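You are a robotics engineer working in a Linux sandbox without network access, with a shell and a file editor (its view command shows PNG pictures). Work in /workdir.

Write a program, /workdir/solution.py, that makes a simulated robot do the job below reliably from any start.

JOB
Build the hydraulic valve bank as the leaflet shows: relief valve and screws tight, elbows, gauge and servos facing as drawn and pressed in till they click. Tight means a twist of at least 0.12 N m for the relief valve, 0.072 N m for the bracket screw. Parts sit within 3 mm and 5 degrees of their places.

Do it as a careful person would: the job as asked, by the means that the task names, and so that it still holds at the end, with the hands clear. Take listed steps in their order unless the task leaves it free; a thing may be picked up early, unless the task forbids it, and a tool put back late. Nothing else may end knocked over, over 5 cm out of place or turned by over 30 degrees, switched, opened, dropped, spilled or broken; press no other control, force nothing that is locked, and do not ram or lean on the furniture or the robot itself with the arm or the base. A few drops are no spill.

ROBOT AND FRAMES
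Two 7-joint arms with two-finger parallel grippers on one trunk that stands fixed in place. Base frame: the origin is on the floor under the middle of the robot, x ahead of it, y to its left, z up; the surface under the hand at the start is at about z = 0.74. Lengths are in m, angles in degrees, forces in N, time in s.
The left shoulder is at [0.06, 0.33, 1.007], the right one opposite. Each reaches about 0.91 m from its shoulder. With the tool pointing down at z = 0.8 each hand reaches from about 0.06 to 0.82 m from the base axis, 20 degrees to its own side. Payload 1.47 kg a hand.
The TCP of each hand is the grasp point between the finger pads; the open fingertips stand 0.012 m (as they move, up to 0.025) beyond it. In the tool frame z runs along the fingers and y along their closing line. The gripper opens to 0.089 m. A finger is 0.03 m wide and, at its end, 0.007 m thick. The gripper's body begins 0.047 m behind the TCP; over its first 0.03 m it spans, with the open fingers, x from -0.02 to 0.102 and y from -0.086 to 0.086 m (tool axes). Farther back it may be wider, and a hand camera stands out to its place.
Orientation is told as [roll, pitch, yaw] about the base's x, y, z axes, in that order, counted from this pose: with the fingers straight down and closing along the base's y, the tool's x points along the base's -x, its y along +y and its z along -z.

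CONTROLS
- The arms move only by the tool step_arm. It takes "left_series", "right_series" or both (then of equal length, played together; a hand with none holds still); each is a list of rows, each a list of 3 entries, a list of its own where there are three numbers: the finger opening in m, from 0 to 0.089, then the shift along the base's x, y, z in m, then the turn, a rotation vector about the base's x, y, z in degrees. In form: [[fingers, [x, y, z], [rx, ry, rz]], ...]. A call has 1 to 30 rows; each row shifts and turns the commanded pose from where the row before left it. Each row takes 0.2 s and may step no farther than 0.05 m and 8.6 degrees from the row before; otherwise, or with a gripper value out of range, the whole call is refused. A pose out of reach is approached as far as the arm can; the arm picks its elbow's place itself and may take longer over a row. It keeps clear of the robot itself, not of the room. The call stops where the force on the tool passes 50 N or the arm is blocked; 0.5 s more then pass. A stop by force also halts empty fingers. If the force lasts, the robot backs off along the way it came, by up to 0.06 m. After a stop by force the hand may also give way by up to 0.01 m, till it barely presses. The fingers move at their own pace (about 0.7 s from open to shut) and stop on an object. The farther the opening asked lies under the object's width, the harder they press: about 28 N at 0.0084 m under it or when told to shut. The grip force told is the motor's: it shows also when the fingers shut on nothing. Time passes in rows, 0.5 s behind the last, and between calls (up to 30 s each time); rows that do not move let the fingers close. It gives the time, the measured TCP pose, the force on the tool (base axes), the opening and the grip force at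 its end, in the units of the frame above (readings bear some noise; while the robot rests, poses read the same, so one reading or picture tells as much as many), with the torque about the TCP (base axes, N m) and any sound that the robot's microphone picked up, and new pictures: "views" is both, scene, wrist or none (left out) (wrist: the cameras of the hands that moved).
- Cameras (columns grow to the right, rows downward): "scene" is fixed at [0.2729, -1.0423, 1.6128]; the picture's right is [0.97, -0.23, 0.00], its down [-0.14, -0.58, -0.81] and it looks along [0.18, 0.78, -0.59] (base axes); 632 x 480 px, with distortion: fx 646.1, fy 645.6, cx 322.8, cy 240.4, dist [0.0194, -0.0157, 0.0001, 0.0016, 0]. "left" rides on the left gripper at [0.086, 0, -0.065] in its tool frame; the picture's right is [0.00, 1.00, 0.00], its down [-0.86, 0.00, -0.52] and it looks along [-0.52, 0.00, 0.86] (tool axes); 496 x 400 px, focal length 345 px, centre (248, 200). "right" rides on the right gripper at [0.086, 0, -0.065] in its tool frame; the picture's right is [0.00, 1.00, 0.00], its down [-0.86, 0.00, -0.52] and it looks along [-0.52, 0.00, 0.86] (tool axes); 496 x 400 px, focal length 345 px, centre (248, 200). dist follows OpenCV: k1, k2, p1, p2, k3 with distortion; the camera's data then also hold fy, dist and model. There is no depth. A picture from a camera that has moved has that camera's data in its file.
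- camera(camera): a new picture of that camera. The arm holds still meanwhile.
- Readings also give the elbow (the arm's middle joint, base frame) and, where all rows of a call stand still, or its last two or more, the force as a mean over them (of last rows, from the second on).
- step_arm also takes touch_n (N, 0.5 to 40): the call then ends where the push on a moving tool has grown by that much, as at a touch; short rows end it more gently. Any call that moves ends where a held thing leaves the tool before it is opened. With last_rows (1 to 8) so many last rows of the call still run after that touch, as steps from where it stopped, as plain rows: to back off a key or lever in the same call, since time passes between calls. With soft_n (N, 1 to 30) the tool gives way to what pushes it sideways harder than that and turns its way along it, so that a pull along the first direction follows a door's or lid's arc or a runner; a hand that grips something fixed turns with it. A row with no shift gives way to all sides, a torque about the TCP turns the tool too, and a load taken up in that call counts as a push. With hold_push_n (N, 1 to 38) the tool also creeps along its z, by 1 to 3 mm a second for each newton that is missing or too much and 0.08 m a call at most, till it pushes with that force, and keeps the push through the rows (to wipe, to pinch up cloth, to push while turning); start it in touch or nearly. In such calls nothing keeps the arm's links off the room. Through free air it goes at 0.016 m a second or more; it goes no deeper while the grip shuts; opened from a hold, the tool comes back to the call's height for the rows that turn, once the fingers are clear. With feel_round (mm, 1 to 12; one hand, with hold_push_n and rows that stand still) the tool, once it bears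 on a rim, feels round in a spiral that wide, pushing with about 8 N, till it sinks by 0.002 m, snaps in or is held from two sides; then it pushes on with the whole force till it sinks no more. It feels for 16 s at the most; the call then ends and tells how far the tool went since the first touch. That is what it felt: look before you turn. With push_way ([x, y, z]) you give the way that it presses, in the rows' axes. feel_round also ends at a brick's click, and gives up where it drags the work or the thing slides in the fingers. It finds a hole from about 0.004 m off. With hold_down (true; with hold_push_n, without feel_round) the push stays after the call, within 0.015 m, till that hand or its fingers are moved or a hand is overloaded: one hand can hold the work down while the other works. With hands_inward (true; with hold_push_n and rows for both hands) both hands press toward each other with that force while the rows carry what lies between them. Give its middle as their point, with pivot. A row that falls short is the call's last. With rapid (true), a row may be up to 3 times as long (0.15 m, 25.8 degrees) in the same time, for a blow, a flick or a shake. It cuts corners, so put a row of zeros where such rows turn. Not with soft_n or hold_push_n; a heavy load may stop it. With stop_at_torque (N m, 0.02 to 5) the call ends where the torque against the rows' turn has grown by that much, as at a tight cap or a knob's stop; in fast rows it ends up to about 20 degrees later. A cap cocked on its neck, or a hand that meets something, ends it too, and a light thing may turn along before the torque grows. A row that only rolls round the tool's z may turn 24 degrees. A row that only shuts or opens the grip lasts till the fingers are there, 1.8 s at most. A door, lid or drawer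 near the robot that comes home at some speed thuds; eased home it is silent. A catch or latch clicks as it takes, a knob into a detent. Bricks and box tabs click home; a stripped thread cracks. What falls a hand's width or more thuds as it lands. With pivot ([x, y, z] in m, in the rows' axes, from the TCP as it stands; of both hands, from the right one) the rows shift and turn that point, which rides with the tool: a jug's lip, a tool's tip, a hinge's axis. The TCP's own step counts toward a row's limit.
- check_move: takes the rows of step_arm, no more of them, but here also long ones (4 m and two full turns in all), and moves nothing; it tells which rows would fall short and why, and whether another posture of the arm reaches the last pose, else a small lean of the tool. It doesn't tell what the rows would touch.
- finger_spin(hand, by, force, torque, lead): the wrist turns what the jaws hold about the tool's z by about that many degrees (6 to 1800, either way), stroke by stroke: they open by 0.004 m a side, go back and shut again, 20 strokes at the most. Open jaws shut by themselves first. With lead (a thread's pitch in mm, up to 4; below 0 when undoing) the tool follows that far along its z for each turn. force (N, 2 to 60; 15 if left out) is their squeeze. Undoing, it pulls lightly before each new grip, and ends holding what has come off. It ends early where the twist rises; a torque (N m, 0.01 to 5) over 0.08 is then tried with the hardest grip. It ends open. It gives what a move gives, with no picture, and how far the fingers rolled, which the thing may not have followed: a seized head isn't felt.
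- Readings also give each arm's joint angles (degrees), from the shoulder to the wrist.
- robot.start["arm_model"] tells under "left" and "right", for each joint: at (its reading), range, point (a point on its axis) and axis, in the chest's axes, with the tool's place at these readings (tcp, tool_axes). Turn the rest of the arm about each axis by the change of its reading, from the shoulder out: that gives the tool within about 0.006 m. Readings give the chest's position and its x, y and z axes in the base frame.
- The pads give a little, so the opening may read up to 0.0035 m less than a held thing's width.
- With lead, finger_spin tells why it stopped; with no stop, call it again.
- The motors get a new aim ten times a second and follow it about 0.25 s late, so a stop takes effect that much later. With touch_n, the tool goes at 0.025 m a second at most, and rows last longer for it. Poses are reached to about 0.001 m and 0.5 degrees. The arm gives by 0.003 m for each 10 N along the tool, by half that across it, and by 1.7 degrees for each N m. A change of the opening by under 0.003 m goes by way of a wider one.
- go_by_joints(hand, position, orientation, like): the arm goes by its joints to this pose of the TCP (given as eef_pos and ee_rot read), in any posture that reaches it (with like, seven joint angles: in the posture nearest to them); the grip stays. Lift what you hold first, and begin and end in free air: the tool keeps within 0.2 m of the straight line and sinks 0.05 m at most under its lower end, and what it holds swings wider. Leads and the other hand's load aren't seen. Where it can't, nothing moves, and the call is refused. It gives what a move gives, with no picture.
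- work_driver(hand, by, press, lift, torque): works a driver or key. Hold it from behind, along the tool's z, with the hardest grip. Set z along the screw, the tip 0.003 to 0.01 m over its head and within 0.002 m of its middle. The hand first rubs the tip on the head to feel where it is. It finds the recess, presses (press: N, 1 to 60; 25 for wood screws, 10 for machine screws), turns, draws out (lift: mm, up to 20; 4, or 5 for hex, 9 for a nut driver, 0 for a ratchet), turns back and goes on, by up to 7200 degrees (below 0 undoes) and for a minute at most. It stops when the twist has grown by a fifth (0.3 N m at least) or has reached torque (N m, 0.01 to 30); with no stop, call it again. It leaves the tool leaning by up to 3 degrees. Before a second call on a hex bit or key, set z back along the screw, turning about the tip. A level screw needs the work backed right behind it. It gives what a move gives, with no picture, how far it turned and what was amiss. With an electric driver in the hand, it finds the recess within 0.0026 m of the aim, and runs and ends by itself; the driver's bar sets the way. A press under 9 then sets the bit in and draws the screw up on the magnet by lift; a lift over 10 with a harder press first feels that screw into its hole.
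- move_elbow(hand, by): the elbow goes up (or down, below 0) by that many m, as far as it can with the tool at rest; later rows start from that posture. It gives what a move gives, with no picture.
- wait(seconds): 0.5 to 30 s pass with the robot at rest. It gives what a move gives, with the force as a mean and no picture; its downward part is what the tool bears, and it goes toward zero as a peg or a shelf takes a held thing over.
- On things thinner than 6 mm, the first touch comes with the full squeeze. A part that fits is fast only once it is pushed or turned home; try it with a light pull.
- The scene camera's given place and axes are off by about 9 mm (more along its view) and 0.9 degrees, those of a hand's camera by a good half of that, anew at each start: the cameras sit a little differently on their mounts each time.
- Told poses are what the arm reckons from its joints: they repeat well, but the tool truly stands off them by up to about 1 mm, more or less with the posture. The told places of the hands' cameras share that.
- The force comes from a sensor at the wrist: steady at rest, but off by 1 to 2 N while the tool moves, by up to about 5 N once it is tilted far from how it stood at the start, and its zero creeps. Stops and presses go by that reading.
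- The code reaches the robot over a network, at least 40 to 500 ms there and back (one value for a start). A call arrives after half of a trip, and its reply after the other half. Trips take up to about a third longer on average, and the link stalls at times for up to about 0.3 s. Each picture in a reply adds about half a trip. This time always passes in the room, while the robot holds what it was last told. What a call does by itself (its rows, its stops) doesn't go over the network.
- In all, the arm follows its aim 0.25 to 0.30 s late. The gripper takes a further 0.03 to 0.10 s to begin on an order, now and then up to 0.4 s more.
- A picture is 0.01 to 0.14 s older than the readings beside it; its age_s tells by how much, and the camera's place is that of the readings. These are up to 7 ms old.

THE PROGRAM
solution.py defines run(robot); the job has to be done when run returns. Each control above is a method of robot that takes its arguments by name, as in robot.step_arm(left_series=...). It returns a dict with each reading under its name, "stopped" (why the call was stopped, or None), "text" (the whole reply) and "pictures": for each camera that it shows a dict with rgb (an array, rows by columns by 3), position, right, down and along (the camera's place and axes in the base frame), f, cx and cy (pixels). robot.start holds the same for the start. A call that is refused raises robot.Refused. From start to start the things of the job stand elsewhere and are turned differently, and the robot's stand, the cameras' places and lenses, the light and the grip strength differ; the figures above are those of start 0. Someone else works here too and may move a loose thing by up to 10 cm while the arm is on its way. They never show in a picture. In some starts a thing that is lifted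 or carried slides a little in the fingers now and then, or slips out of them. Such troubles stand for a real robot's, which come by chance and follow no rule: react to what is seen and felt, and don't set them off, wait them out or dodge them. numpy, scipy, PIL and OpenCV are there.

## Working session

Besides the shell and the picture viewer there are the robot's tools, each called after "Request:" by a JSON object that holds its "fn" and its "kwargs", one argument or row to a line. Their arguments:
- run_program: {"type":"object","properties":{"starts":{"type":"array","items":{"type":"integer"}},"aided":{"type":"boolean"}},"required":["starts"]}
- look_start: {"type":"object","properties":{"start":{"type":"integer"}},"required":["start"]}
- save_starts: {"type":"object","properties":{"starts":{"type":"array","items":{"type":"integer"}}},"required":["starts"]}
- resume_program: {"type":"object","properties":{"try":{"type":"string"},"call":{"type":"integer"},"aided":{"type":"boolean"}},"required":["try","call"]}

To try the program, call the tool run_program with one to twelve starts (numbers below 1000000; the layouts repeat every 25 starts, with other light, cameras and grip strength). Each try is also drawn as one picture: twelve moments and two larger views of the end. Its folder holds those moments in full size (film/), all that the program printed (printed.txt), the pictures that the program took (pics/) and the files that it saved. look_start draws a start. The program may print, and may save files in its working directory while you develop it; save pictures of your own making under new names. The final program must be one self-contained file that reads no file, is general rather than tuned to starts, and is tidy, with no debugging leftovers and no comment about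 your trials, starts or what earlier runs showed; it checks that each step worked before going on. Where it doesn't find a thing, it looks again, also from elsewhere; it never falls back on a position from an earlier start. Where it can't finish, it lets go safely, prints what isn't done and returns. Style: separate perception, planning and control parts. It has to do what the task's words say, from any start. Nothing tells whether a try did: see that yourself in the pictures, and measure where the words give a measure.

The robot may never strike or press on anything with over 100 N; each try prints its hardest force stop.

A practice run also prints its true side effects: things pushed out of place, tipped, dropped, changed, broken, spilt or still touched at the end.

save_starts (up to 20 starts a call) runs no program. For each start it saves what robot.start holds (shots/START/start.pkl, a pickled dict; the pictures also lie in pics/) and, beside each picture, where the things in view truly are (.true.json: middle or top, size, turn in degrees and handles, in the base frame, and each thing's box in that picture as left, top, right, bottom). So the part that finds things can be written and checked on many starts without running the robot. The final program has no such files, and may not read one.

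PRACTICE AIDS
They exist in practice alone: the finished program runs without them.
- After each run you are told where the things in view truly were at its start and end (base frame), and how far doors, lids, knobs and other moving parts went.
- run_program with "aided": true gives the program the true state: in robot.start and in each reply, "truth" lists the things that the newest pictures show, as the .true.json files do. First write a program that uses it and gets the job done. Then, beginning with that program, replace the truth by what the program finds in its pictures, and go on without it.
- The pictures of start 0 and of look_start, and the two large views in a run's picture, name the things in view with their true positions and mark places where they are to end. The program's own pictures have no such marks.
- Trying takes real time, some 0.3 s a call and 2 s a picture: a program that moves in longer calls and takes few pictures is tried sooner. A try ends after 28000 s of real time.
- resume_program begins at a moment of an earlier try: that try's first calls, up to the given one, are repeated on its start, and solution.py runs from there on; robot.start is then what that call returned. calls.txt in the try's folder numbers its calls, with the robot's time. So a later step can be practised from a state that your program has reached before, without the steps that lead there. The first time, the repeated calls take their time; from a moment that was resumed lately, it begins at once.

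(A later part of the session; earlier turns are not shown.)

```bash
cd /workdir && wc -l src/*.py && cat src/f_control.py
```

```text
   85 src/a_geometry.py
  213 src/b_models.py
  330 src/c_views.py
  308 src/d_search.py
  491 src/e_planning.py
  451 src/f_control.py
 1878 total

# ======================================================================================
# Control
# ======================================================================================

LOOKING_WIDTH = 60 * MM
RETREAT = 45 * MM
MOST_STEPS = 40


class NoWay(Mishap):
    """The robot does not go the way that was planned."""


class Slip(Mishap):
    """The held part has left the fingers."""


class Arm:
    """One arm with its gripper and its camera."""

    def __init__(self, robot, side):
        self.robot, self.side = robot, side
        self.chain, self.camera = Chain(robot.start, side), Camera()
        self.held = None  # the part between the fingers, with its pose in the tool's frame
        self.hold = None
        self.clicked = False  # the last thing heard was a part going home
        self.note(robot.start)
        self.opening = min(self.gap, 0.089)

    @property
    def stance(self):
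        return Stance(self.side, self.tool, self.joints)

    def note(self, reply, may_stop=False):
        """Takes in a reply's readings, and tells whether the call was stopped."""
        rotation = Rotation.from_euler("xyz", reply[f"{self.side}_ee_rot"], degrees=True).as_matrix()
        self.tool = pose(rotation @ TOOL_DOWN, reply[f"{self.side}_eef_pos"])
        self.joints, self.gap = np.array(reply[f"{self.side}_joint angles"]), reply[f"{self.side}_finger_gap"]
        self.stopped = reply.get("stopped") or ""
        self.listen(reply)
        if self.held and self.gap < 2 * MM:
            self.held = None
            raise Slip("the part has slipped out of the fingers")
        if self.stopped and not may_stop:
            raise Mishap(self.stopped)
        return bool(self.stopped)

    def listen(self, reply):
        for sound in re.findall(r"\b(snap|click|pop)\b", reply.get("text", "").partition("heard")[2]):
            self.clicked = sound != "pop"

    def steps(self, shift, twist, count, **options):
        """Shifts and turns the tool in equal rows, and tells whether it was stopped on the way."""
        row = [float(self.opening), np.divide(shift, count).tolist(), np.divide(twist, count).tolist()]
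        return any(self.note(self.robot.step_arm(**{f"{self.side}_series": [row] * min(30, left)}, **options), bool(options))
                   for left in range(count, 0, -30))

    def move(self, goal, stride=0.025, **options):
        """Goes straight to a pose."""
        shift, twist = goal[:3, 3] - self.tool[:3, 3], np.degrees(rotvec(goal[:3, :3] @ self.tool[:3, :3].T))
        return self.steps(shift, twist, int(max(norm(shift) / stride, norm(twist) / 6)) + 1, **options)

    def rise(self, height, stride=0.015, **options):
        return self.move(shifted(self.tool, height * Z), stride, **options)

    def swing(self, joints, splits=4):
        """Goes by the joints to a posture; in shorter legs, where the robot finds no way at once."""
        tool = self.chain.forward(joints[None])[0][0]
        angles = Rotation.from_matrix(tool[:3, :3] @ TOOL_DOWN).as_euler("xyz", degrees=True)
        try:
            self.note(self.robot.go_by_joints(hand=self.side, position=tool[:3, 3].tolist(), orientation=angles.tolist(),
                                              like=joints.tolist()))
        except self.robot.Refused:
            if not splits:
                raise NoWay("there is no free way for the arm") from None
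            self.swing((self.joints + joints) / 2, splits - 1)
            self.swing(joints, splits - 1)

    def set_fingers(self, opening):
        if abs(opening - self.opening) > MM:
            self.opening = opening
            self.steps((0, 0, 0), (0, 0, 0), 1)

    def picture(self):
        reply = self.robot.camera(camera=self.side)
        self.listen(reply)
        return View(self.camera, reply["pictures"][self.side], self.tool, self.gap)

    def look(self):
        """A view without the held part, whose pose in the fingers is checked first."""
        view = self.picture().develop()
        if not self.held:
            return view
        self.held.pose = find_held(self.held, view)
        return view.behind(self.held.kind.shape, self.tool @ self.held.pose)

    def calibrate(self):
        views = []
        for opening in (0.02, 0.05, 0.089):
            self.set_fingers(opening)
            views.append(self.picture())
        self.camera.calibrate(views)

    def take(self, part, hold):
        """Comes down on a part from over it and shuts the fingers on it."""
        goal = part.pose @ hold.tool
        if self.move(shifted(goal, 16 * MM * Z), 5 * MM, touch_n=6) or (
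                self.move(goal, 2 * MM, touch_n=4) and self.tool[2, 3] > goal[2, 3] + 2 * MM):
            raise Mishap(f"the fingers met something on the way to the {part.kind.name}")
        if not self.stopped and norm(goal[:3, 3] - self.tool[:3, 3]) > 0.6 * MM:
            self.move(goal, touch_n=4)
        short = apply(inverse(self.tool), goal[:3, 3]) * [1, 0, 1]
        self.set_fingers(0)
        if self.gap < 2 * MM or (not hold.rough and not -4 * MM < self.gap - hold.width < 2 * MM):
            self.set_fingers(hold.width + PLAY)
            raise Mishap(f"the fingers did not shut squarely on the {part.kind.name}")
        return Thing(part.kind, shifted(inverse(hold.tool), short))

    def let_go(self, width):
        self.held = None
        self.set_fingers(width + PLAY)
        self.rise(RETREAT)

    def roll(self, angle, step=20, **options):
        """Turns the hand about its own axis, counter-clockwise as seen from above."""
        return self.steps((0, 0, 0), -angle * self.tool[:3, 2], int(abs(angle) / step) + 1, **options)

    def press_in(self, height, angle):
        """Turns a part that stands at a height in its seat, and presses it home. One that has clicked turns stiffly."""
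        if self.clicked:
            self.rise(-4 * MM)  # the push keeps the block from turning along
        if angle:
            self.roll(angle, 6)
        if not self.clicked:
            self.rise(-height - 7 * MM, MM, touch_n=14)

    def stroke(self, start, width, angle, push, step, twist):
        """Grips, turns and goes back open to the pose `start`. Tells whether the turn met a twist."""
        self.set_fingers(0)
        self.rise(-push)
        roll = self.joints[6]
        self.roll(angle, step, stop_at_torque=twist)
        met = "torque grew" in self.stopped and self.gap > width / 2
        self.set_fingers(width + PLAY)
        self.roll(np.copysign(self.joints[6] - roll, -angle))
        self.move(start)
        return met

    def screw_in(self, width, angle, fitting):
        """Runs a part down its thread and tightens it slowly. Tells whether it has come tight."""
        stroke = functools.partial(self.stroke, self.tool, width)
        return (any(stroke(angle, fitting.push * MM, 20, fitting.twist / 2) for _ in range(int(3000 / abs(angle))))
                and any(stroke(max(angle, -90), fitting.push * MM, 3, fitting.twist) for _ in range(4)))


class Job:
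    """Fills the seats one by one. One arm works at a time; the other waits at its side of the bench."""

    def __init__(self, robot):
        self.robot = robot
        self.arms = {side: Arm(robot, side) for side in ("left", "right")}
        self.arm = self.arms["right"]
        self.bench = Workbench()
        self.surveys = self.setbacks = 0
        self.placed = None     # the part that stands in the seat in hand
        self.fast = False      # it has clicked or come tight
        self.last_seen = None  # where a part was when it went missing

    def planner(self, moved=None):
        return Planner(self.bench, {side: arm.chain for side, arm in self.arms.items()}, moved, self.setbacks)

    # Getting about

    def travel(self, goal, width):
        """Takes an arm to a stance over whatever is in the way. It arrives with its fingers open for a width."""
        if goal.side != self.arm.side:
            self.park()
            self.arm = self.arms[goal.side]
        arm, planner = self.arm, self.planner()
        load = apply(arm.held.pose, arm.held.kind.shape.corners) if arm.held else np.zeros((1, 3))
        for lowest in (0, 0.16, 0.27):
            with contextlib.suppress(NoWay):
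                via, postures = planner.route(arm.stance, goal, width, load, lowest)
                if norm(via[:3, 3] - arm.tool[:3, 3]) > 2 * MM:
                    arm.move(via)
                arm.set_fingers(0 if arm.held else width + PLAY)
                for joints in postures:
                    arm.swing(joints)
                if norm(goal.tool[:3, 3] - arm.tool[:3, 3]) > 8 * MM:
                    arm.move(goal.tool)
                return
        raise Mishap("there is no free way for the arm")

    def park(self):
        self.travel(self.planner().stance(self.arm.side, survey_poses(self.arm.chain)[-1]), LOOKING_WIDTH)

    # Looking

    def survey(self):
        """Looks the whole bench over with both cameras."""
        views, planner = [], self.planner()
        for side in sorted(self.arms, key=lambda name: name != self.arm.side):
            own = []
            for tool in survey_poses(self.arms[side].chain, self.surveys):
                with contextlib.suppress(Mishap):
                    self.travel(planner.stance(side, tool), 0.089 - PLAY)
                    if not (own or self.surveys):
                        self.arm.calibrate()
                    own.append(self.arm.picture())
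            if not self.surveys:
                self.arm.camera.learn_bench(own)
            views += [view.develop() for view in own]
        self.surveys += 1
        self.bench.survey(views)

    def inspect(self, point, distance=0.15, earlier=()):
        """Two views of a place from different sides, counting an earlier one."""
        views = list(earlier)
        while len(views) < 2:
            arms = [self.arm] + [arm for arm in self.arms.values() if arm is not self.arm and not (views or self.arm.held)]
            self.travel(self.planner().viewpoint(point, distance, {arm.side: arm.joints for arm in arms}, views), LOOKING_WIDTH)
            views.append(self.arm.look())
        return views

    def examine(self, part):
        """Finds out from close by how a part lies."""
        views = self.inspect(part.middle, 0.13 + part.kind.shape.radius)
        self.bench.loose.remove(part)
        self.last_seen = part.middle
        for found in self.bench.search(part.kind, views):
            found.sure, found.failures = norm(found.middle - part.middle) < 0.04, part.failures

    def look_for(self, kind):
        """Looks for a missing part round where it was last seen, or else all over the bench."""
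        if self.last_seen is None:
            self.survey()
        else:
            point, self.last_seen = np.r_[self.last_seen[:2], TABLE], None
            self.bench.search(kind, self.inspect(point, 0.3))

    def follow_block(self, views):
        if not self.bench.follow_block(views):
            raise Mishap("the block is not where it was")

    def look_for_block(self):
        """Finds the block after it has moved. The part that stands in its seat has gone along."""
        before = self.bench.block.pose
        self.bench.block.failures += 1
        self.arm.rise(max(0, TABLE + 0.16 - self.arm.tool[2, 3]))
        if not self.bench.find_block(self.inspect(self.bench.block.middle, 0.24 + 0.04 * (self.bench.block.failures % 4))):
            raise Mishap("the block is not to be seen")
        if self.placed:
            self.placed.pose = self.bench.block.pose @ inverse(before) @ self.placed.pose

    # Handling

    def pick(self, part, seat):
        planner = self.planner(part)
        stance, hold = planner.grasp(part, seat, self.arm.side)
        self.travel(planner.hover(stance, hold.width, ((45, 30), (25, 35), (0, 45), (0, 30))), hold.width)
        arm, views = self.arm, [self.arm.look()]
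        found = follow(part, self.bench.cleared(views, part), FLAT)
        part.failures, part.sure = part.failures + 1, False
        if found.merit < LEAST_MERIT:
            raise Mishap(f"the {part.kind.name} is not where it was")
        part.pose = found.pose
        try:
            arm.held, arm.hold = arm.take(part, hold), hold
            self.bench.loose.remove(part)
        finally:
            self.last_seen = part.middle
            arm.rise(RETREAT, 0.01)
        arm.look()

    def deliver(self, seat):
        """Takes the held part to its seat or, if it can't get there in this hold, to a better place on the bench."""
        arm = self.arm
        hold = replace(arm.hold, tool=inverse(arm.held.pose))
        seating = arm.held.failures < 3 and self.planner().seating(arm.side, seat, hold)
        if seating:
            self.insert(seat, *seating)
        else:
            self.lay_down(seat)

    def lay_down(self, seat):
        arm, planner = self.arm, self.planner()
        part = Thing(arm.held.kind, arm.tool @ arm.held.pose)
        part.pose = planner.laying(arm.side, part, seat, replace(arm.hold, tool=inverse(arm.held.pose)))
        goal = part.pose @ inverse(arm.held.pose)
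        self.travel(planner.hover(planner.stance(arm.side, goal), arm.hold.width, ((0, 35), (0, 20))), arm.hold.width)
        if not arm.move(shifted(goal, 6 * MM * Z), 5 * MM, touch_n=4):
            arm.move(shifted(goal, -3 * MM * Z), 1.5 * MM, touch_n=2.5)
        self.bench.loose.append(part)
        arm.let_go(arm.hold.width)

    def insert(self, seat, angle, rise):
        """Lowers the held part into its seat by sight and by feel, and lets it go at the height `rise` or where it stops."""
        arm, fitting, planner = self.arm, FITTINGS[seat.kind], self.planner()

        def aim(height):
            return shifted(self.bench.seat_pose(seat) @ pose(turn(Z, angle)), height * Z) @ inverse(arm.held.pose)

        def has_entered():
            return arm.tool[2, 3] < aim((fitting.depth + fitting.let_go[1]) / 2 * MM)[2, 3]

        offsets = [(0, fitting.depth + above - rise / MM) for above in (35, 25, 15)]
        self.travel(planner.hover(planner.stance(arm.side, aim(rise)), arm.hold.width, offsets), arm.hold.width)
        arm.clicked = False
        try:
            for above in (10, 4, 2):
                self.follow_block([arm.look()])
                arm.move(aim((fitting.depth + above) * MM), 4 * MM, touch_n=4)
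            arm.move(aim(rise - MM), 1.5 * MM, touch_n=3)
            if not has_entered():
                arm.rise(aim(rise - MM)[2, 3] - arm.tool[2, 3], 1.5 * MM, touch_n=3)
            if not has_entered():
                arm.steps((0, 0, 0), (0, 0, 0), 2, hold_push_n=5, feel_round=4, push_way=[0, 0, -1])
            if not has_entered():
                arm.held.failures += 1
                raise Mishap(f"the {seat.name} did not go in")
        except Mishap:
            arm.rise(25 * MM)
            raise
        self.placed = Thing(seat.kind, arm.tool @ arm.held.pose)
        self.bench.loose.append(self.placed)
        arm.let_go(arm.hold.width)
        self.fast = fitting.clicks and arm.clicked

    def find_placed(self, seat, views):
        """Finds the part in its seat anew. Returns how far it has to be turned, or None if it isn't seen there."""
        self.follow_block([view.behind(seat.kind.shape, self.placed.pose) for view in views])
        found = find_seated(seat.kind, self.bench.seat_pose(seat), views)
        if found.merit > LEAST_MERIT and seat.kind is GAUGE:
            found = read_dial(found, views)
        if not found or found.merit < LEAST_MERIT:
            return None
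        self.placed.pose = pose(pointed(found.pose[:3, :3]), found.pose[:3, 3])
        return wrap(heading(self.bench.block.pose[:3, 0]) - heading(found.pose[:3, 0]))

    def height(self, seat):
        return (self.placed.pose - self.bench.seat_pose(seat))[2, 3]

    def check(self, seat):
        """Looks at the part in its seat, and works on it if it isn't finished."""
        fitting, views = FITTINGS[seat.kind], [self.arm.look()]
        steep = angle_between(views[0].eye - self.placed.middle, Z) < 55 and views[0].sees(self.placed.middle)
        angle = self.find_placed(seat, views) if steep else None
        if angle is None:
            views = self.inspect(self.placed.middle, earlier=views if steep else ())
            angle = self.find_placed(seat, views)
        if angle is None:
            self.bench.loose.remove(self.placed)
            self.last_seen, self.placed = self.placed.middle, None
            self.bench.search(seat.kind, views)
            raise Mishap(f"the {seat.name} is not in its seat")
        height = self.height(seat) / MM
        home = height < 2 and (self.fast or not fitting.last_grip)
        if home and not (fitting.clicks and abs(angle) > (2.5 if fitting.swivels else 90)):
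            self.bench.loose.remove(self.placed)
            self.bench.fit(seat)
            self.placed = None
        elif fitting.last_grip and height < fitting.depth and (fitting.swivels or abs(angle) < 90):
            self.fast = home
            self.fasten(seat, -200 if fitting.twist else angle * fitting.swivels)
        else:
            self.placed.sure, self.placed = True, None
            raise Mishap(f"the {seat.name} sits askew")

    def fasten(self, seat, angle):
        """Takes the part in its seat from straight above, to turn it by an angle and press it in, or to screw it tight."""
        fitting, planner = FITTINGS[seat.kind], self.planner(self.placed)

        def target():
            return Thing(seat.kind, shifted(self.placed.pose, -self.height(seat) * Z * bool(fitting.twist)))

        stance, hold, room = planner.last_grip(target(), angle, self.arm.side)
        self.travel(planner.hover(stance, hold.width, ((0, 45), (0, 35), (0, 25))), hold.width)
        arm, needed = self.arm, self.find_placed(seat, [self.arm.look()])
        if needed is None:
            raise Mishap(f"the {seat.name} can't be made out")
        if seat.kind.round:
            hold.tool = pose(self.placed.pose[:3, :3].T @ stance.tool[:3, :3], hold.tool[:3, 3])
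        arm.clicked, self.fast, tight = self.fast, False, False
        try:
            arm.take(target(), hold)
            if fitting.twist:
                tight = arm.screw_in(hold.width, room, fitting)
            else:
                arm.press_in(self.height(seat), fitting.swivels * (room + wrap(needed - angle)))
        finally:
            arm.let_go(hold.width)
            self.fast = tight if fitting.twist else arm.clicked

    # The job

    def step(self, seat):
        """Does the next thing that a seat needs, by what is known now."""
        parts = parts_for(seat, self.bench)
        if not self.bench.block.sure:
            self.look_for_block()
        elif self.arm.held:
            self.deliver(seat)
        elif self.placed:
            self.check(seat)
        elif not parts:
            self.look_for(seat.kind)
        elif not parts[0].sure:
            self.examine(parts[0])
        else:
            self.pick(parts[0], seat)

    def fill(self, seat):
        """Works on a seat till it is finished, and tells whether it is."""
        self.setbacks = 0
        for _ in range(MOST_STEPS):
            try:
                self.step(seat)
            except Mishap as mishap:
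                print(f"{seat.name}: {mishap}")
                self.setbacks += 1
                if isinstance(mishap, Slip):
                    self.last_seen = self.arm.tool[:3, 3]
            if seat in self.bench.fitted:
                return True
        return False

    def build(self):
        for self.arm in self.arms.values():
            self.park()
        while not self.bench.block and self.surveys < 3:
            self.survey()
        while self.bench.block and len(self.bench.fitted) < len(SEATS) and self.fill(next_seat(self.bench)):
            pass

    def leave(self):
        """Puts down what is held, takes the hand away and tells what is left undone."""
        with contextlib.suppress(Mishap):
            if self.arm.held:
                self.lay_down(next_seat(self.bench))
            self.park()
        undone = [seat.name for seat in SEATS if seat not in self.bench.fitted]
        print("Not done: " + ", ".join(undone) if undone else "The valve bank is built.")


def run(robot):
    job = Job(robot)
    try:
        job.build()
    finally:
        job.leave()
```

```bash
cd /workdir && cat src/e_planning.py
```

```text
# ======================================================================================
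# Planning
# ======================================================================================

class Mishap(Exception):
    """A step did not work, and has to be tried anew."""


@dataclass(eq=False)
class Fitting:
    """How a kind of part is held and fitted. Lengths are in mm, heights count from its seat."""
    grips: tuple        # each: the middle between the pads, the closing axis, the width
    depth: float        # it begins to enter at this height,
    let_go: tuple       # and may be let go between these two
    last_grip: tuple = ()  # for pressing or tightening: axis, width, height of the fingertips
    swivels: bool = True   # it goes in facing any way
    twist: float = 0.0     # N m to tighten with,
    push: float = 0.0      # and how far the arm is sprung down meanwhile to keep the block from turning

    @property
    def clicks(self):
        return bool(self.last_grip) and not self.twist

    @property
    def turns(self):
        return np.arange(-180, 180, 15) if self.swivels else np.zeros(1)


ELBOW_FITTING = Fitting((((0, -4.55, 11.7), Y, 20.9), ((0, -4.55, 14), Y, 20.9), ((0, 0, 12), X, 11.8)), 10, (0, 5.5),
                        (X, 11.8, 9))
FITTINGS = {
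    RELIEF: Fitting((((0, 0, 14.5), Y, 22.4),), 8, (3.3, 4.8), (Y, 22.4, 8.5), twist=0.16, push=2.5),
    SPOOL: Fitting((((0, 0, 6), Y, 14.6),), 16, (0, 10)),
    COUPLING: Fitting((((0, 0, 9), Y, 14.8), ((0, 0, 12), Y, 14.8)), 5.7, (0, 2)),
    GAUGE: Fitting((((0, 0, 13), Y, 27.6),), 9, (0, 5), (Y, 27.6, 10)),
    RED_ELBOW: ELBOW_FITTING,
    BLUE_ELBOW: ELBOW_FITTING,
    PLATE: Fitting((((0, 0, 2), Y, 47.2), ((0, -0.4, 2), X, 55.2)), 4.5, (0, 0), swivels=False),
    SCREW: Fitting((((0, 0, 2), Y, 9),), 12, (5, 8), (Y, 9, 1), twist=0.085, push=0.4),
    SERVO: Fitting((((0, 0, 12.5), Y, 29.4), ((0, 0, 16), Y, 29.4), ((0, 0, 14), X, 14.7)), 8.2, (0, 3),
                   (Y, 29.4, 2.6), swivels=False)}
PLAY = 7 * MM
STEEPEST = 67
# Where a part may sit on the pads: across the finger, and how far behind its tip.
PAD_PLACES = ((0, 7), (0, 5), (0, 3.5), (8, 6), (-8, 6), (11, 4.5), (-11, 4.5), (-12.5, 4), (-13, 3), (-13.2, 2))


@dataclass(eq=False)
class Hold:
    """A way to hold a part: the tool's pose in the part's frame, and the width between the pads."""
    tool: np.ndarray
    width: float
    cost: float = 0.0
    rough: bool = False


def hold_at(middle, axis, width, slant, across, behind):
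    """The hold that comes at a part `slant` degrees off its top."""
    forward = turn(axis, slant) @ -Z
    rotation = np.transpose([np.cross(axis, forward), axis, forward])
    place = np.multiply(middle, MM) - rotation @ [across * MM, 0, finger_reach(width * MM) - behind * MM]
    return Hold(pose(rotation, place), width * MM, 8 / min(FINGER_HALF_WIDTH - abs(across), behind) + abs(across) / 15)


@functools.cache
def skin_of(kind):
    return kind.shape.skin(max(1.5 * MM, kind.shape.radius / 40))


@functools.cache
def holds_for(kind):
    """All the holds in which nothing but the pads meets a part."""
    holds, margin = [], max(0.5 * MM, kind.shape.radius / 50)
    slants = [0] + [s * a for a in (10, 20, 25, 30, 40, 50, 65, 90, 115, 130, 150) for s in (-1, 1)] + [180]
    for middle, axis, width in FITTINGS[kind].grips:
        hand = Shape(finger_solids(width * MM + 4 * margin) + HAND_BODY.solids[:1])
        for side, slant, place in itertools.product((1,) if kind.round else (1, -1), slants, PAD_PLACES):
            hold = hold_at(middle, side * axis, width, slant, *place)
            points = apply(inverse(hold.tool), skin_of(kind))
            if hand.depth_inside(points[abs(points[:, 1]) > hold.width / 2 + 1.5 * margin]).max(initial=-1) < -margin:
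                holds.append(hold)
    return holds


def rough_holds(thing):
    """Holds at any heading, on whatever stands out of a part as it lies. They only serve to get it out of a tight spot."""
    holds, points = [], apply(thing.pose, skin_of(thing.kind)) - thing.middle
    for yaw, tilt in itertools.product(range(0, 360, 15), (0, -20, 20)):
        rotation = turn(Z, yaw) @ turn(Y, tilt) @ TOOL_DOWN
        x, y, z = (points @ rotation).T
        for across, depth in itertools.product(np.array([0, -8, 8, -13, 13]) * MM, np.array([5, 7, 9, 12, 16]) * MM):
            covered = (abs(x - across) < 14 * MM) & (z < z.min() + depth - MM)
            if covered.sum() > 8:
                low, high = y[covered].min(), y[covered].max()
                one, other = (np.c_[x, z][covered & (abs(y - face) < 0.7 * MM)] for face in (low, high))
                skew, width = norm(one[:, None] - other).min() / (high - low + MM), np.ceil((high - low) / (2 * MM)) * 2 * MM
                if skew < 0.4 and 4 * MM < width < 0.07:
                    place = thing.middle + rotation @ [across, (low + high) / 2, z.min() + depth - finger_reach(width)]
                    cost = 10 * skew + 20 * MM / depth + (abs(across) + abs(one[:, 0].mean() + other[:, 0].mean())) / (8 * MM)
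                    holds.append(Hold(inverse(thing.pose) @ pose(rotation, place), width, cost, rough=True))
    return holds


@functools.cache
def hand_points(width):
    """Points on the fingers as they open from a width, and points on the rest of the hand."""
    solids = finger_solids(width + PLAY)
    fingers = np.vstack([Shape(solids[0:2] + solids[4:6]).skin(4 * MM), Shape(finger_solids(width)[::4]).skin(4 * MM)])
    return fingers, np.vstack([Shape(solids[2:4] + solids[6:8]).skin(10 * MM), HAND_BODY.skin(12 * MM)])


def turned_about(kind, where):
    """The poses in which a part takes up the same room."""
    if not kind.round:
        return where[None]
    level = heading(where[2, :3]) if abs(where[2, 2]) < 0.98 else 0
    return where @ pose(turn(Z, level + np.arange(0, 360, 15)))


class Chain:
    """Kinematics of one arm. Joint angles are in degrees, one posture to a row."""

    STIFFNESS = np.array([0, 0, 1.0, 0, 0.15, 0, 0])

    def __init__(self, start, side):
        model = start["arm_model"][side]
        chest = pose(np.transpose(start["chest axes"]), start["chest position"])
        self.at = np.array(model["at"])
        self.low, self.high = np.transpose(model["range"]) + np.array([[8, 8, 8, 36, 8, 8, 8], [-8] * 7])
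        self.points = apply(chest, model["point"])
        self.axes = np.array(model["axis"]) @ chest[:3, :3].T
        self.tool = chest @ pose(np.transpose(model["tool_axes"]), model["tcp"])
        self.shoulder = self.points[1]

    def forward(self, joints):
        """The tool's poses, and a point on each joint and its axis."""
        link = np.tile(np.eye(4), (len(joints), 1, 1))
        points, axes = [], []
        for i, (point, axis) in enumerate(zip(self.points, self.axes)):
            points.append(apply(link, point))
            axes.append(link[:, :3, :3] @ axis)
            rotation = turn(axis, joints[:, i] - self.at[i])
            link = link @ pose(rotation, point - rotation @ point)
        return link @ self.tool, np.stack(points, 1), np.stack(axes, 1)

    def forearm(self, joints):
        """Middles of balls that cover the arm from the elbow to the wrist."""
        _, points, axes = self.forward(joints)
        along = points[:, 3, None] + np.linspace(0, 1, 8)[:, None] * (points[:, 5] - points[:, 3])[:, None]
        return np.concatenate([along, points[:, 5, None] + [[-0.035], [0.035]] * axes[:, 5, None]], 1)

    def strain(self, joints):
        """How far postures are from an easy one: elbow up, wrist straight, no joint near its end."""
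        room = np.minimum(joints - self.low, self.high - joints)
        return (self.STIFFNESS * np.radians(joints) ** 2).sum(-1) + 1.5 * (np.clip(1 - room / 25, 0, 1) ** 2).sum(-1)

    def follow(self, goals, joints, rounds=16, spin=False):
        """Postures near `joints` that reach the goals, and which of them do. With `spin` the last joint may wrap round."""
        joints = np.array(joints, float)
        for i in range(rounds + 1):
            tool, points, axes = self.forward(joints)
            twist = rotvec(goals[..., :3, :3] @ np.swapaxes(tool[:, :3, :3], 1, 2))
            error = np.hstack([goals[..., :3, 3] - tool[:, :3, 3], 0.2 * twist])
            if i == rounds:
                return joints, (norm(error) < MM) & (abs(joints[:, 6]) <= self.high[6])
            motion = np.concatenate([np.cross(axes, tool[:, None, :3, 3] - points), 0.2 * axes], 2)
            jacobian = np.swapaxes(motion, 1, 2)
            inverse_jacobian = motion @ np.linalg.inv(jacobian @ motion + 1e-4 * np.eye(6))
            crowding = np.clip(1 - (joints - self.low) / 25, 0, 1) - np.clip(1 - (self.high - joints) / 25, 0, 1)
            ease = (crowding - self.STIFFNESS * np.radians(joints)) * 0.3 * (spin and i < rounds - 5)
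            step = ease + (inverse_jacobian @ (error[..., None] - jacobian @ ease[..., None]))[..., 0]
            joints += np.degrees(step * np.minimum(1, 0.6 / np.maximum(abs(step[:, :6]).max(1, keepdims=True), 1e-9)))
            joints[:, :6] = np.clip(joints[:, :6], self.low[:6], self.high[:6])
            joints[:, 6] = wrap(joints[:, 6]) if spin else joints[:, 6]

    def postures(self, goals):
        """Several postures for each goal, and their strain; it is endless for those that fall short."""
        wrists = ((0, 60), (0, -30), (80, 60), (-80, 60), (150, 40), (-150, 40))
        seeds = np.tile([[0.0, 20, 0, 90, roll, bend, 0] for roll, bend in wrists], (len(goals), 1))
        goals = goals.repeat(len(wrists), 0)
        seeds[:, 0] = heading(apply(goals, -0.25 * Z) - self.shoulder)
        tool, _, axes = self.forward(seeds)
        off = np.swapaxes(tool[:, :3, :3], 1, 2) @ goals[:, :3, :3]
        roll = np.arctan2(off[:, 1, 0] - off[:, 0, 1], off[:, 0, 0] + off[:, 1, 1])
        seeds[:, 6] = np.degrees(roll) * np.sign((axes[:, 6] * tool[:, :3, 2]).sum(1))
        joints, reached = self.follow(goals, seeds, 20, spin=True)
        return joints.reshape(-1, len(wrists), 7), np.where(reached, self.strain(joints), np.inf).reshape(-1, len(wrists))


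class Obstacles:
    """The heights over the bench, widened by several margins."""

    MARGINS = (1, 3, 6, 9, 14)
    TIGHTNESS = np.array([np.inf, 2.5, 0.7, 0])
    LINK_RADIUS = 48

    def __init__(self, heights):
        cv2.circle(heights, np.int32(plan_cells(np.zeros(3), MM)).tolist(), 140, 1.2, -1)
        self.for_links = cv2.dilate(heights, np.ones((2 * self.LINK_RADIUS - 9,) * 2))
        layers = []
        for step in np.diff((0,) + self.MARGINS):
            layers.append(cv2.dilate(layers[-1] if layers else heights, cv2.getStructuringElement(cv2.MORPH_ELLIPSE, (2 * step + 1,) * 2)))
        self.for_fingers, self.for_body = np.dstack(layers[:3]), np.dstack(layers[2:])

    @staticmethod
    def room(layers, points, above):
        """How many of the margins each set of points keeps."""
        return (points[..., 2:] - above > lookup(layers, plan_cells(points, MM))).all(-2).sum(-1)

    def tightness(self, tools, width, above=0.0):
        """What it costs to have the hand at these poses; it is endless where the hand doesn't fit."""
        fingers, body = map(np.float32, hand_points(width))
        rooms = np.zeros(len(tools), int)
        tips = box((-15.7, 15.7), (-width / 2 / MM - 9, width / 2 / MM + 9), (0, finger_reach(width) / MM), DARK).corners
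        hopeful = np.flatnonzero(apply(tools, tips)[..., 2].min(1) > TABLE)
        for batch in np.array_split(hopeful, 1 + len(hopeful) // 200):
            rooms[batch] = self.room(self.for_fingers, apply(np.float32(tools[batch]), fingers), 0.8 * MM + above)
            batch = batch[rooms[batch] > 0]
            rooms[batch] = np.minimum(rooms[batch], self.room(self.for_body, apply(np.float32(tools[batch]), body), 4 * MM + above))
        return self.TIGHTNESS[rooms]

    def clear_of(self, balls):
        return (balls[..., 2] - self.LINK_RADIUS * MM > lookup(self.for_links, plan_cells(balls, MM))).all(-1)

    def in_sight(self, eyes, point):
        """Which eyes have a point in plain view."""
        line = point + np.linspace(0.25, 1, 30)[:, None] * (eyes - point)[:, None]
        return self.room(self.for_fingers, line, 0) > 0


@dataclass(eq=False)
class Stance:
    """A pose of the tool, and a posture of one arm that reaches it."""
    side: str
    tool: np.ndarray
    joints: np.ndarray


def camera_at(eye, bearing, pitch):
    """The tool's pose with its camera at `eye`, looking `pitch` degrees off straight down toward a bearing."""
    rotation = turn(Z, bearing + 180) @ turn(Y, CAMERA_PITCH + pitch) @ TOOL_DOWN
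    return pose(rotation, eye - rotation @ CAMERA_PLACE)


def survey_poses(chain, again=0):
    """Poses from which one hand's camera sees its half of the bench; each time `again` they are a little different."""
    own = np.sign(chain.shoulder[1])
    shift = turn(Z, 135 * again) @ X * 0.04 * bool(again)
    spots = [(0.48, 0.35, 1.12, 0), (0.48, 0.08, 1.12, 0), (0.70, 0.08, 1.12, 0), (0.70, 0.35, 1.12, 0), (0.70, 0.62, 1.12, 0),
             (0.52, 0.16, 1.28, 25), (0.50, 0.52, 1.28, 25), (0.22, 0.73, 1.12, 0), (0.40, 0.62, 1.15, 0)]
    eyes = np.array(spots)[:, :3] * [1, own, 1] + shift
    return camera_at(eyes, heading(eyes - chain.shoulder), np.array(spots)[:, 3])


class Planner:
    """Chooses hands, holds and ways for the bench as it stands, without the thing that is being moved.

    The more `setbacks` there have been, the more chance has a say, so that a step that failed is tried in another way.
    """

    def __init__(self, bench, chains, moved=None, setbacks=0):
        self.bench, self.chains = bench, chains
        self.chance = functools.partial(np.random.default_rng(setbacks).uniform, 0, min(setbacks, 6))
        self.obstacles = Obstacles(bench.heights(moved))

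    def reach(self, side, tools):
        """The strain of reaching each pose with the forearm clear, and the posture for it."""
        chain = self.chains[side]
        alike = np.round(np.c_[tools[:, :3, [0, 2]].reshape(-1, 6) * 20, tools[:, :3, 3] * 60])
        _, first, group = np.unique(alike, axis=0, return_index=True, return_inverse=True)
        joints, strain = chain.postures(tools[first])
        forearm = chain.forearm(joints.reshape(-1, 7))
        cramped = 30 * np.clip(0.26 - norm(forearm[:, -1, :2]), 0, None)
        strain += np.where(self.obstacles.clear_of(forearm), cramped, np.inf).reshape(strain.shape) + self.chance((len(first), 1))
        return strain.min(1)[group], joints[np.arange(len(first)), strain.argmin(1)][group]

    def stance(self, side, tool):
        strain, joints = self.reach(side, tool[None])
        if np.isinf(strain[0]):
            raise Mishap("a pose is out of reach")
        return Stance(side, tool, joints[0])

    def costs(self, places, holds, sides, rises=(0,), wanted=True):
        """For each hand, what it costs to hold a part in each of some places in each way; and how high it can be let go."""
        tools = places[:, None] @ np.array([hold.tool for hold in holds])
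        widths = np.array([hold.width for hold in holds])
        slant = angle_between(tools[..., :3, 2], -Z)
        open_ = (slant < STEEPEST) & (abs(tools[..., 2, 1]) < 0.72) & wanted
        costs, heights = np.full(slant.shape, np.inf), np.zeros(slant.shape)
        for width, rise in itertools.product(np.unique(widths), rises):
            chosen = open_ & (widths == width) & np.isinf(costs)
            heights[chosen] = rise
            costs[chosen] = self.obstacles.tightness(shifted(tools[chosen], rise * Z), width) + (rise - rises[0]) / (3 * MM)
        costs += 2 * (slant / 60) ** 2 + 6 * tools[..., 2, 1] ** 2
        by_side, fits = {side: costs.copy() for side in sides}, np.isfinite(costs)
        for side in sides if fits.any() else ():
            by_side[side][fits] += self.reach(side, tools[fits])[0]
        return by_side, heights

    def seat_costs(self, seat, holds, sides):
        """As `costs`, for each of the turns that a part may have in its seat."""
        low, high = FITTINGS[seat.kind].let_go
        places = self.bench.seat_pose(seat) @ pose(turn(Z, FITTINGS[seat.kind].turns))
        return self.costs(places, holds, sides, np.linspace(low, high, 1 + int((high - low) / 1.3)) * MM)

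    def free_spots(self, near):
        """Places on the bench with room to put a part down, the handiest first."""
        taken = self.obstacles.for_fingers[::2, ::2, 0] > TABLE + MM
        room = cv2.distanceTransform(np.uint8(~taken) & filled(self.bench.outline), cv2.DIST_L2, 5) * PLAN_CELL
        worth = np.where(room > 0.03, np.minimum(room, 0.06) * 8 - norm(PLAN - near[:2]) - 1.5 * np.clip(PLAN[..., 0] - 0.6, 0, 1), -9)
        for _ in range(10):
            if worth.max() > -9:
                spot = PLAN[np.unravel_index(worth.argmax(), worth.shape)]
                worth[norm(PLAN - spot) < 0.09] = -9
                yield np.r_[spot, 0]

    def halfway(self, thing, seat, holds, taking):
        """Where to put a part down so that it can be fitted from there: the cost, hand, hold and pose.

        `taking` tells for each hand what it costs to have the part in each of `holds`.
        """
        kind, later = thing.kind, holds_for(thing.kind)
        fitting = {side: costs.min(0) for side, costs in self.seat_costs(seat, later, self.chains)[0].items()}
        fittable, easiest = np.isfinite(np.min(list(fitting.values()), 0)), np.min(list(taking.values()), 0)
        takable = np.isfinite(easiest) & (easiest <= np.sort(easiest)[:10 if holds[0].rough else 120].max())
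        rests = [thing.pose[2, :3]] if holds[0].rough else [(1, 0, 0) if up[0] and kind.round else up for up in kind.rests[:3]]
        if thing.pose[2, 2] < -0.7:
            rests += [(1, 0, -0.5), (0, 1, -0.5)]  # let go like this, it tips onto its side
        best, good = (np.inf,), 0
        for spot in self.free_spots((thing.middle + self.bench.block.middle) / 2):
            places = shifted(resting(kind, rests, 30, kind.floors[-1]), spot)
            turns = np.array([turned_about(kind, where) for where in places])
            shape = turns.shape[:2] + (-1,)
            puts, drops = self.costs(turns.reshape(-1, 4, 4), holds, taking, np.array([0, 1.5, 3, 6, 12]) * MM, takable)
            takes = self.costs(turns.reshape(-1, 4, 4), later, self.chains, wanted=fittable)[0]
            onward = np.min([(takes[side] + fitting[side]).reshape(shape).min((1, 2)) for side in takes], 0)
            onward = np.minimum(onward, 40 + 30 * np.clip(-places[:, 2, 2], 0, 1))
            for side in taking:
                costs = (puts[side] + taking[side] + drops / (2 * MM)).reshape(shape) + onward[:, None, None]
                place, variant, hold = least = np.unravel_index(costs.argmin(), costs.shape)
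                where = shifted(turns[place, variant], drops.reshape(shape)[least] * Z)
                best = min(best, (costs.min(), side, hold, where), key=lambda choice: choice[0])
            good += best[0] < 40 or holds[0].rough
            if good == 3:
                break
        return best

    def grasp(self, thing, seat, handy):
        """How to pick a part up: the stance and the hold. The hand that is `handy` is preferred."""
        for holds in (holds_for(thing.kind), None):
            places = turned_about(thing.kind, thing.pose) if holds else thing.pose[None]
            holds = holds or rough_holds(thing)
            taking = self.costs(places, holds, self.chains)[0] if holds else {}
            for side in taking:
                taking[side] += [hold.cost + 0.5 * (side != handy) for hold in holds]
                taking[side] += 3 * (thing.kind is GAUGE) * abs(places[:, None, :3, 0] @ thing.pose[:3, 0])
            least = {side: costs.min(0) for side, costs in taking.items()}
            if np.isinf(list(least.values())).all():
                continue
            choices = [(np.inf,)]
            if not holds[0].rough:
                for side, costs in self.seat_costs(seat, holds, self.chains)[0].items():
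                    totals = least[side] + costs.min(0)
                    choices.append((totals.min() + 3, side, totals.argmin()))
            if min(choices)[0] > 16:
                choices.append(self.halfway(thing, seat, holds, least)[:3])
            self.note = min(choices) #DBG
            if np.isfinite(min(choices)[0]):
                _, side, hold = min(choices)
                tool = places[taking[side][:, hold].argmin()] @ holds[hold].tool
                return self.stance(side, tool), replace(holds[hold], tool=inverse(thing.pose) @ tool)
        raise Mishap(f"there is no way to take hold of the {thing.kind.name}")

    def seating(self, side, seat, hold):
        """For a held part, its turn in the seat and the height at which to let it go; None if it can't get there."""
        costs, rises = self.seat_costs(seat, [hold], [side])
        turns = FITTINGS[seat.kind].turns
        costs = costs[side][:, 0] + np.sqrt(abs(turns) / 30) * FITTINGS[seat.kind].clicks
        return (turns[costs.argmin()], rises[costs.argmin(), 0]) if np.isfinite(costs.min()) and not hold.rough else None

    def laying(self, side, thing, seat, hold):
        """The pose on the bench for a held part."""
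        best = self.halfway(thing, seat, [hold], {side: np.zeros(1)})
        if np.isinf(best[0]):
            raise Mishap(f"there is no room to put the {thing.kind.name} down")
        return best[3]

    def last_grip(self, thing, angle, handy):
        """How to work a part from straight above: the stance, the hold, and as much of a turn by `angle` as there is room for."""
        axis, width, tips = FITTINGS[thing.kind].last_grip
        holds = [hold_at((0, 0, tips + 1), side * axis, width, 0, 0, 1) for side in (1, -1)]
        tools = (turned_about(thing.kind, thing.pose)[:, None] @ np.array([hold.tool for hold in holds])).reshape(-1, 4, 4)
        sweep, choices = np.linspace(0, angle, 13), []
        tightness = np.array([self.obstacles.tightness(tools @ pose(turn(Z, -part)), width * MM, -0.5 * MM) for part in sweep])
        for side, chain in self.chains.items():
            strain, joints = self.reach(side, tools)
            rolls = joints[:, 6] + np.outer(sweep, chain.forward(joints)[2][:, 6, 2])
            free = np.logical_and.accumulate(np.isfinite(tightness) & (abs(rolls) < chain.high[6]))
            costs = np.where(free[1], strain + np.where(free, tightness, 15).mean(0) + 0.5 * (side != handy), np.inf)
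            best = costs.argmin()
            choices.append((costs[best], side, Stance(side, tools[best], joints[best]), sweep[free[:, best].sum() - 1]))
        cost, _, stance, room = min(choices)
        if np.isinf(cost):
            raise Mishap(f"the {thing.kind.name} can't be reached from above")
        return stance, Hold(inverse(thing.pose) @ stance.tool, width * MM), room

    def hover(self, stance, width, offsets):
        """The stance at the first of some offsets (mm back along the fingers, mm up) that is free and within reach."""
        chain = self.chains[stance.side]
        tools = shifted(stance.tool, np.array(offsets) @ [-stance.tool[:3, 2], Z] * MM)
        joints, reached = chain.follow(tools, np.tile(stance.joints, (len(tools), 1)))
        free = reached & np.isfinite(self.obstacles.tightness(tools, width)) & self.obstacles.clear_of(chain.forearm(joints))
        if not free.any():
            raise Mishap("there is no room over the place")
        return Stance(stance.side, tools[free.argmax()], joints[free.argmax()])

    def viewpoint(self, point, distance, now, earlier=()):
        """A stance from which to see a point, from another side than the earlier views. `now` has each free arm's posture."""
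        bearings, pitches = np.meshgrid(np.arange(0, 360, 30), (-CAMERA_PITCH, -15, 0, 25))
        ways = turn(Z, bearings.ravel()) @ turn(Y, -pitches.ravel()) @ -Z
        eyes = np.vstack([point - ways * distance, point - ways * (distance + 0.07)])
        tools = camera_at(eyes, np.tile(bearings.ravel(), 2), np.tile(pitches.ravel(), 2))
        costs = self.obstacles.tightness(tools, 60 * MM, 10 * MM) + 20 * (norm(eyes - point) - distance)
        costs += 8 * ~self.obstacles.in_sight(eyes, point) + angle_between(eyes - point, Z) / 60
        for view in earlier:
            costs += np.clip(40 - angle_between(eyes - point, view.eye - point), 0, 40) / 6
        choices = []
        for order, (side, posture) in enumerate(now.items()):
            strain, joints = self.reach(side, tools)
            totals = costs + strain + abs(joints - posture).max(1) / 120 + 3 * order
            choices.append((totals.min(), Stance(side, tools[totals.argmin()], joints[totals.argmin()])))
        cost, stance = min(choices, key=lambda choice: choice[0])
        if np.isinf(cost):
            raise Mishap("a place can't be looked at")
        return stance

    def route(self, start, goal, width, load, lowest):
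        """The lowest free way from one stance to another, at least `lowest` over the bench: a pose to rise to, and postures to pass.

        `load` has points on the held part, in the tool's frame.
        """
        chain = self.chains[start.side]
        ends, postures = np.array([start.tool, goal.tool]), np.array([start.joints, goal.joints])
        inward = unit((chain.shoulder - ends[:, :3, 3]) * [1, 1, 0])

        def is_clear(joints, margin):
            tools = chain.forward(joints)[0]
            return (self.obstacles.tightness(tools, width, margin).max() < 3 - margin / (3 * MM)
                    and self.obstacles.clear_of(chain.forearm(joints)).all()
                    and self.obstacles.room(self.obstacles.for_body, apply(tools, load), margin).min() > 0)

        levels = np.array([0, 0.09, 0.12, 0.16, 0.21, 0.27, 0.33, 0.4])
        for level, drawn_in in itertools.product(TABLE + levels[levels >= lowest], (0, 0.4, -0.4)):
            rises = np.clip(level - ends[:, 2, 3], 0, None)[:, None]
            joints, reached = chain.follow(shifted(ends, rises * (Z + drawn_in * inward)), postures)
            path = np.linspace(*joints, 3 + int(abs(joints[1] - joints[0]) @ [0.7, 0.7, 0.5, 0.5, 0.25, 0.25, 0.12]))
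            slanting = (rises[:, 0] > 0) & (~reached | bool(drawn_in))
            if is_clear(path, 8 * MM) and all(is_clear(slant[1:], 0) for slant in np.linspace(postures, joints, 8, axis=1)[slanting]):
                return chain.forward(joints)[0][0], self.legs(chain, path)
        raise Mishap("no way is clear for the arm")

    def legs(self, chain, path):
        """Postures on a path between which the tool keeps near the straight line."""
        places = chain.forward(path)[0][:, :3, 3]
        bulge = norm(places - np.linspace(places[0], places[-1], len(path))).max()
        if len(path) < 5 or (bulge < 0.08 and places[:, 2].min() > places[[0, -1], 2].min() - 0.02):
            return [path[-1]]
        return self.legs(chain, path[:len(path) // 2 + 1]) + self.legs(chain, path[len(path) // 2:])


def leaning_side(servo):
    """A servo that lies on its side goes in with the hand leaning toward one end of the block: +1 or -1."""
    return np.round(servo.pose[2, 0])


def next_seat(bench):
    """The seat to fill next. The servos' are taken from such an end that the hand always leans over an empty one."""
    seats = [seat for seat in SEATS if seat not in bench.fitted]
    if seats[0].kind is not SERVO:
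        return seats[0]
    taken = sum(seat.place[0] for seat in bench.fitted if seat.kind is SERVO)
    way = -taken or sum(leaning_side(thing) for thing in bench.loose if thing.kind is SERVO)
    return min(seats, key=lambda seat: way * seat.place[0])


def parts_for(seat, bench):
    """The loose parts that would do for a seat, the best first."""
    way = -np.sign(sum(other.place[0] for other in [seat, *bench.fitted] if other.kind is SERVO))
    return sorted((thing for thing in bench.loose if thing.kind is seat.kind), key=lambda thing: (
        thing.failures, way * leaning_side(thing), norm(thing.middle - bench.seat_pose(seat)[:3, 3])))
```

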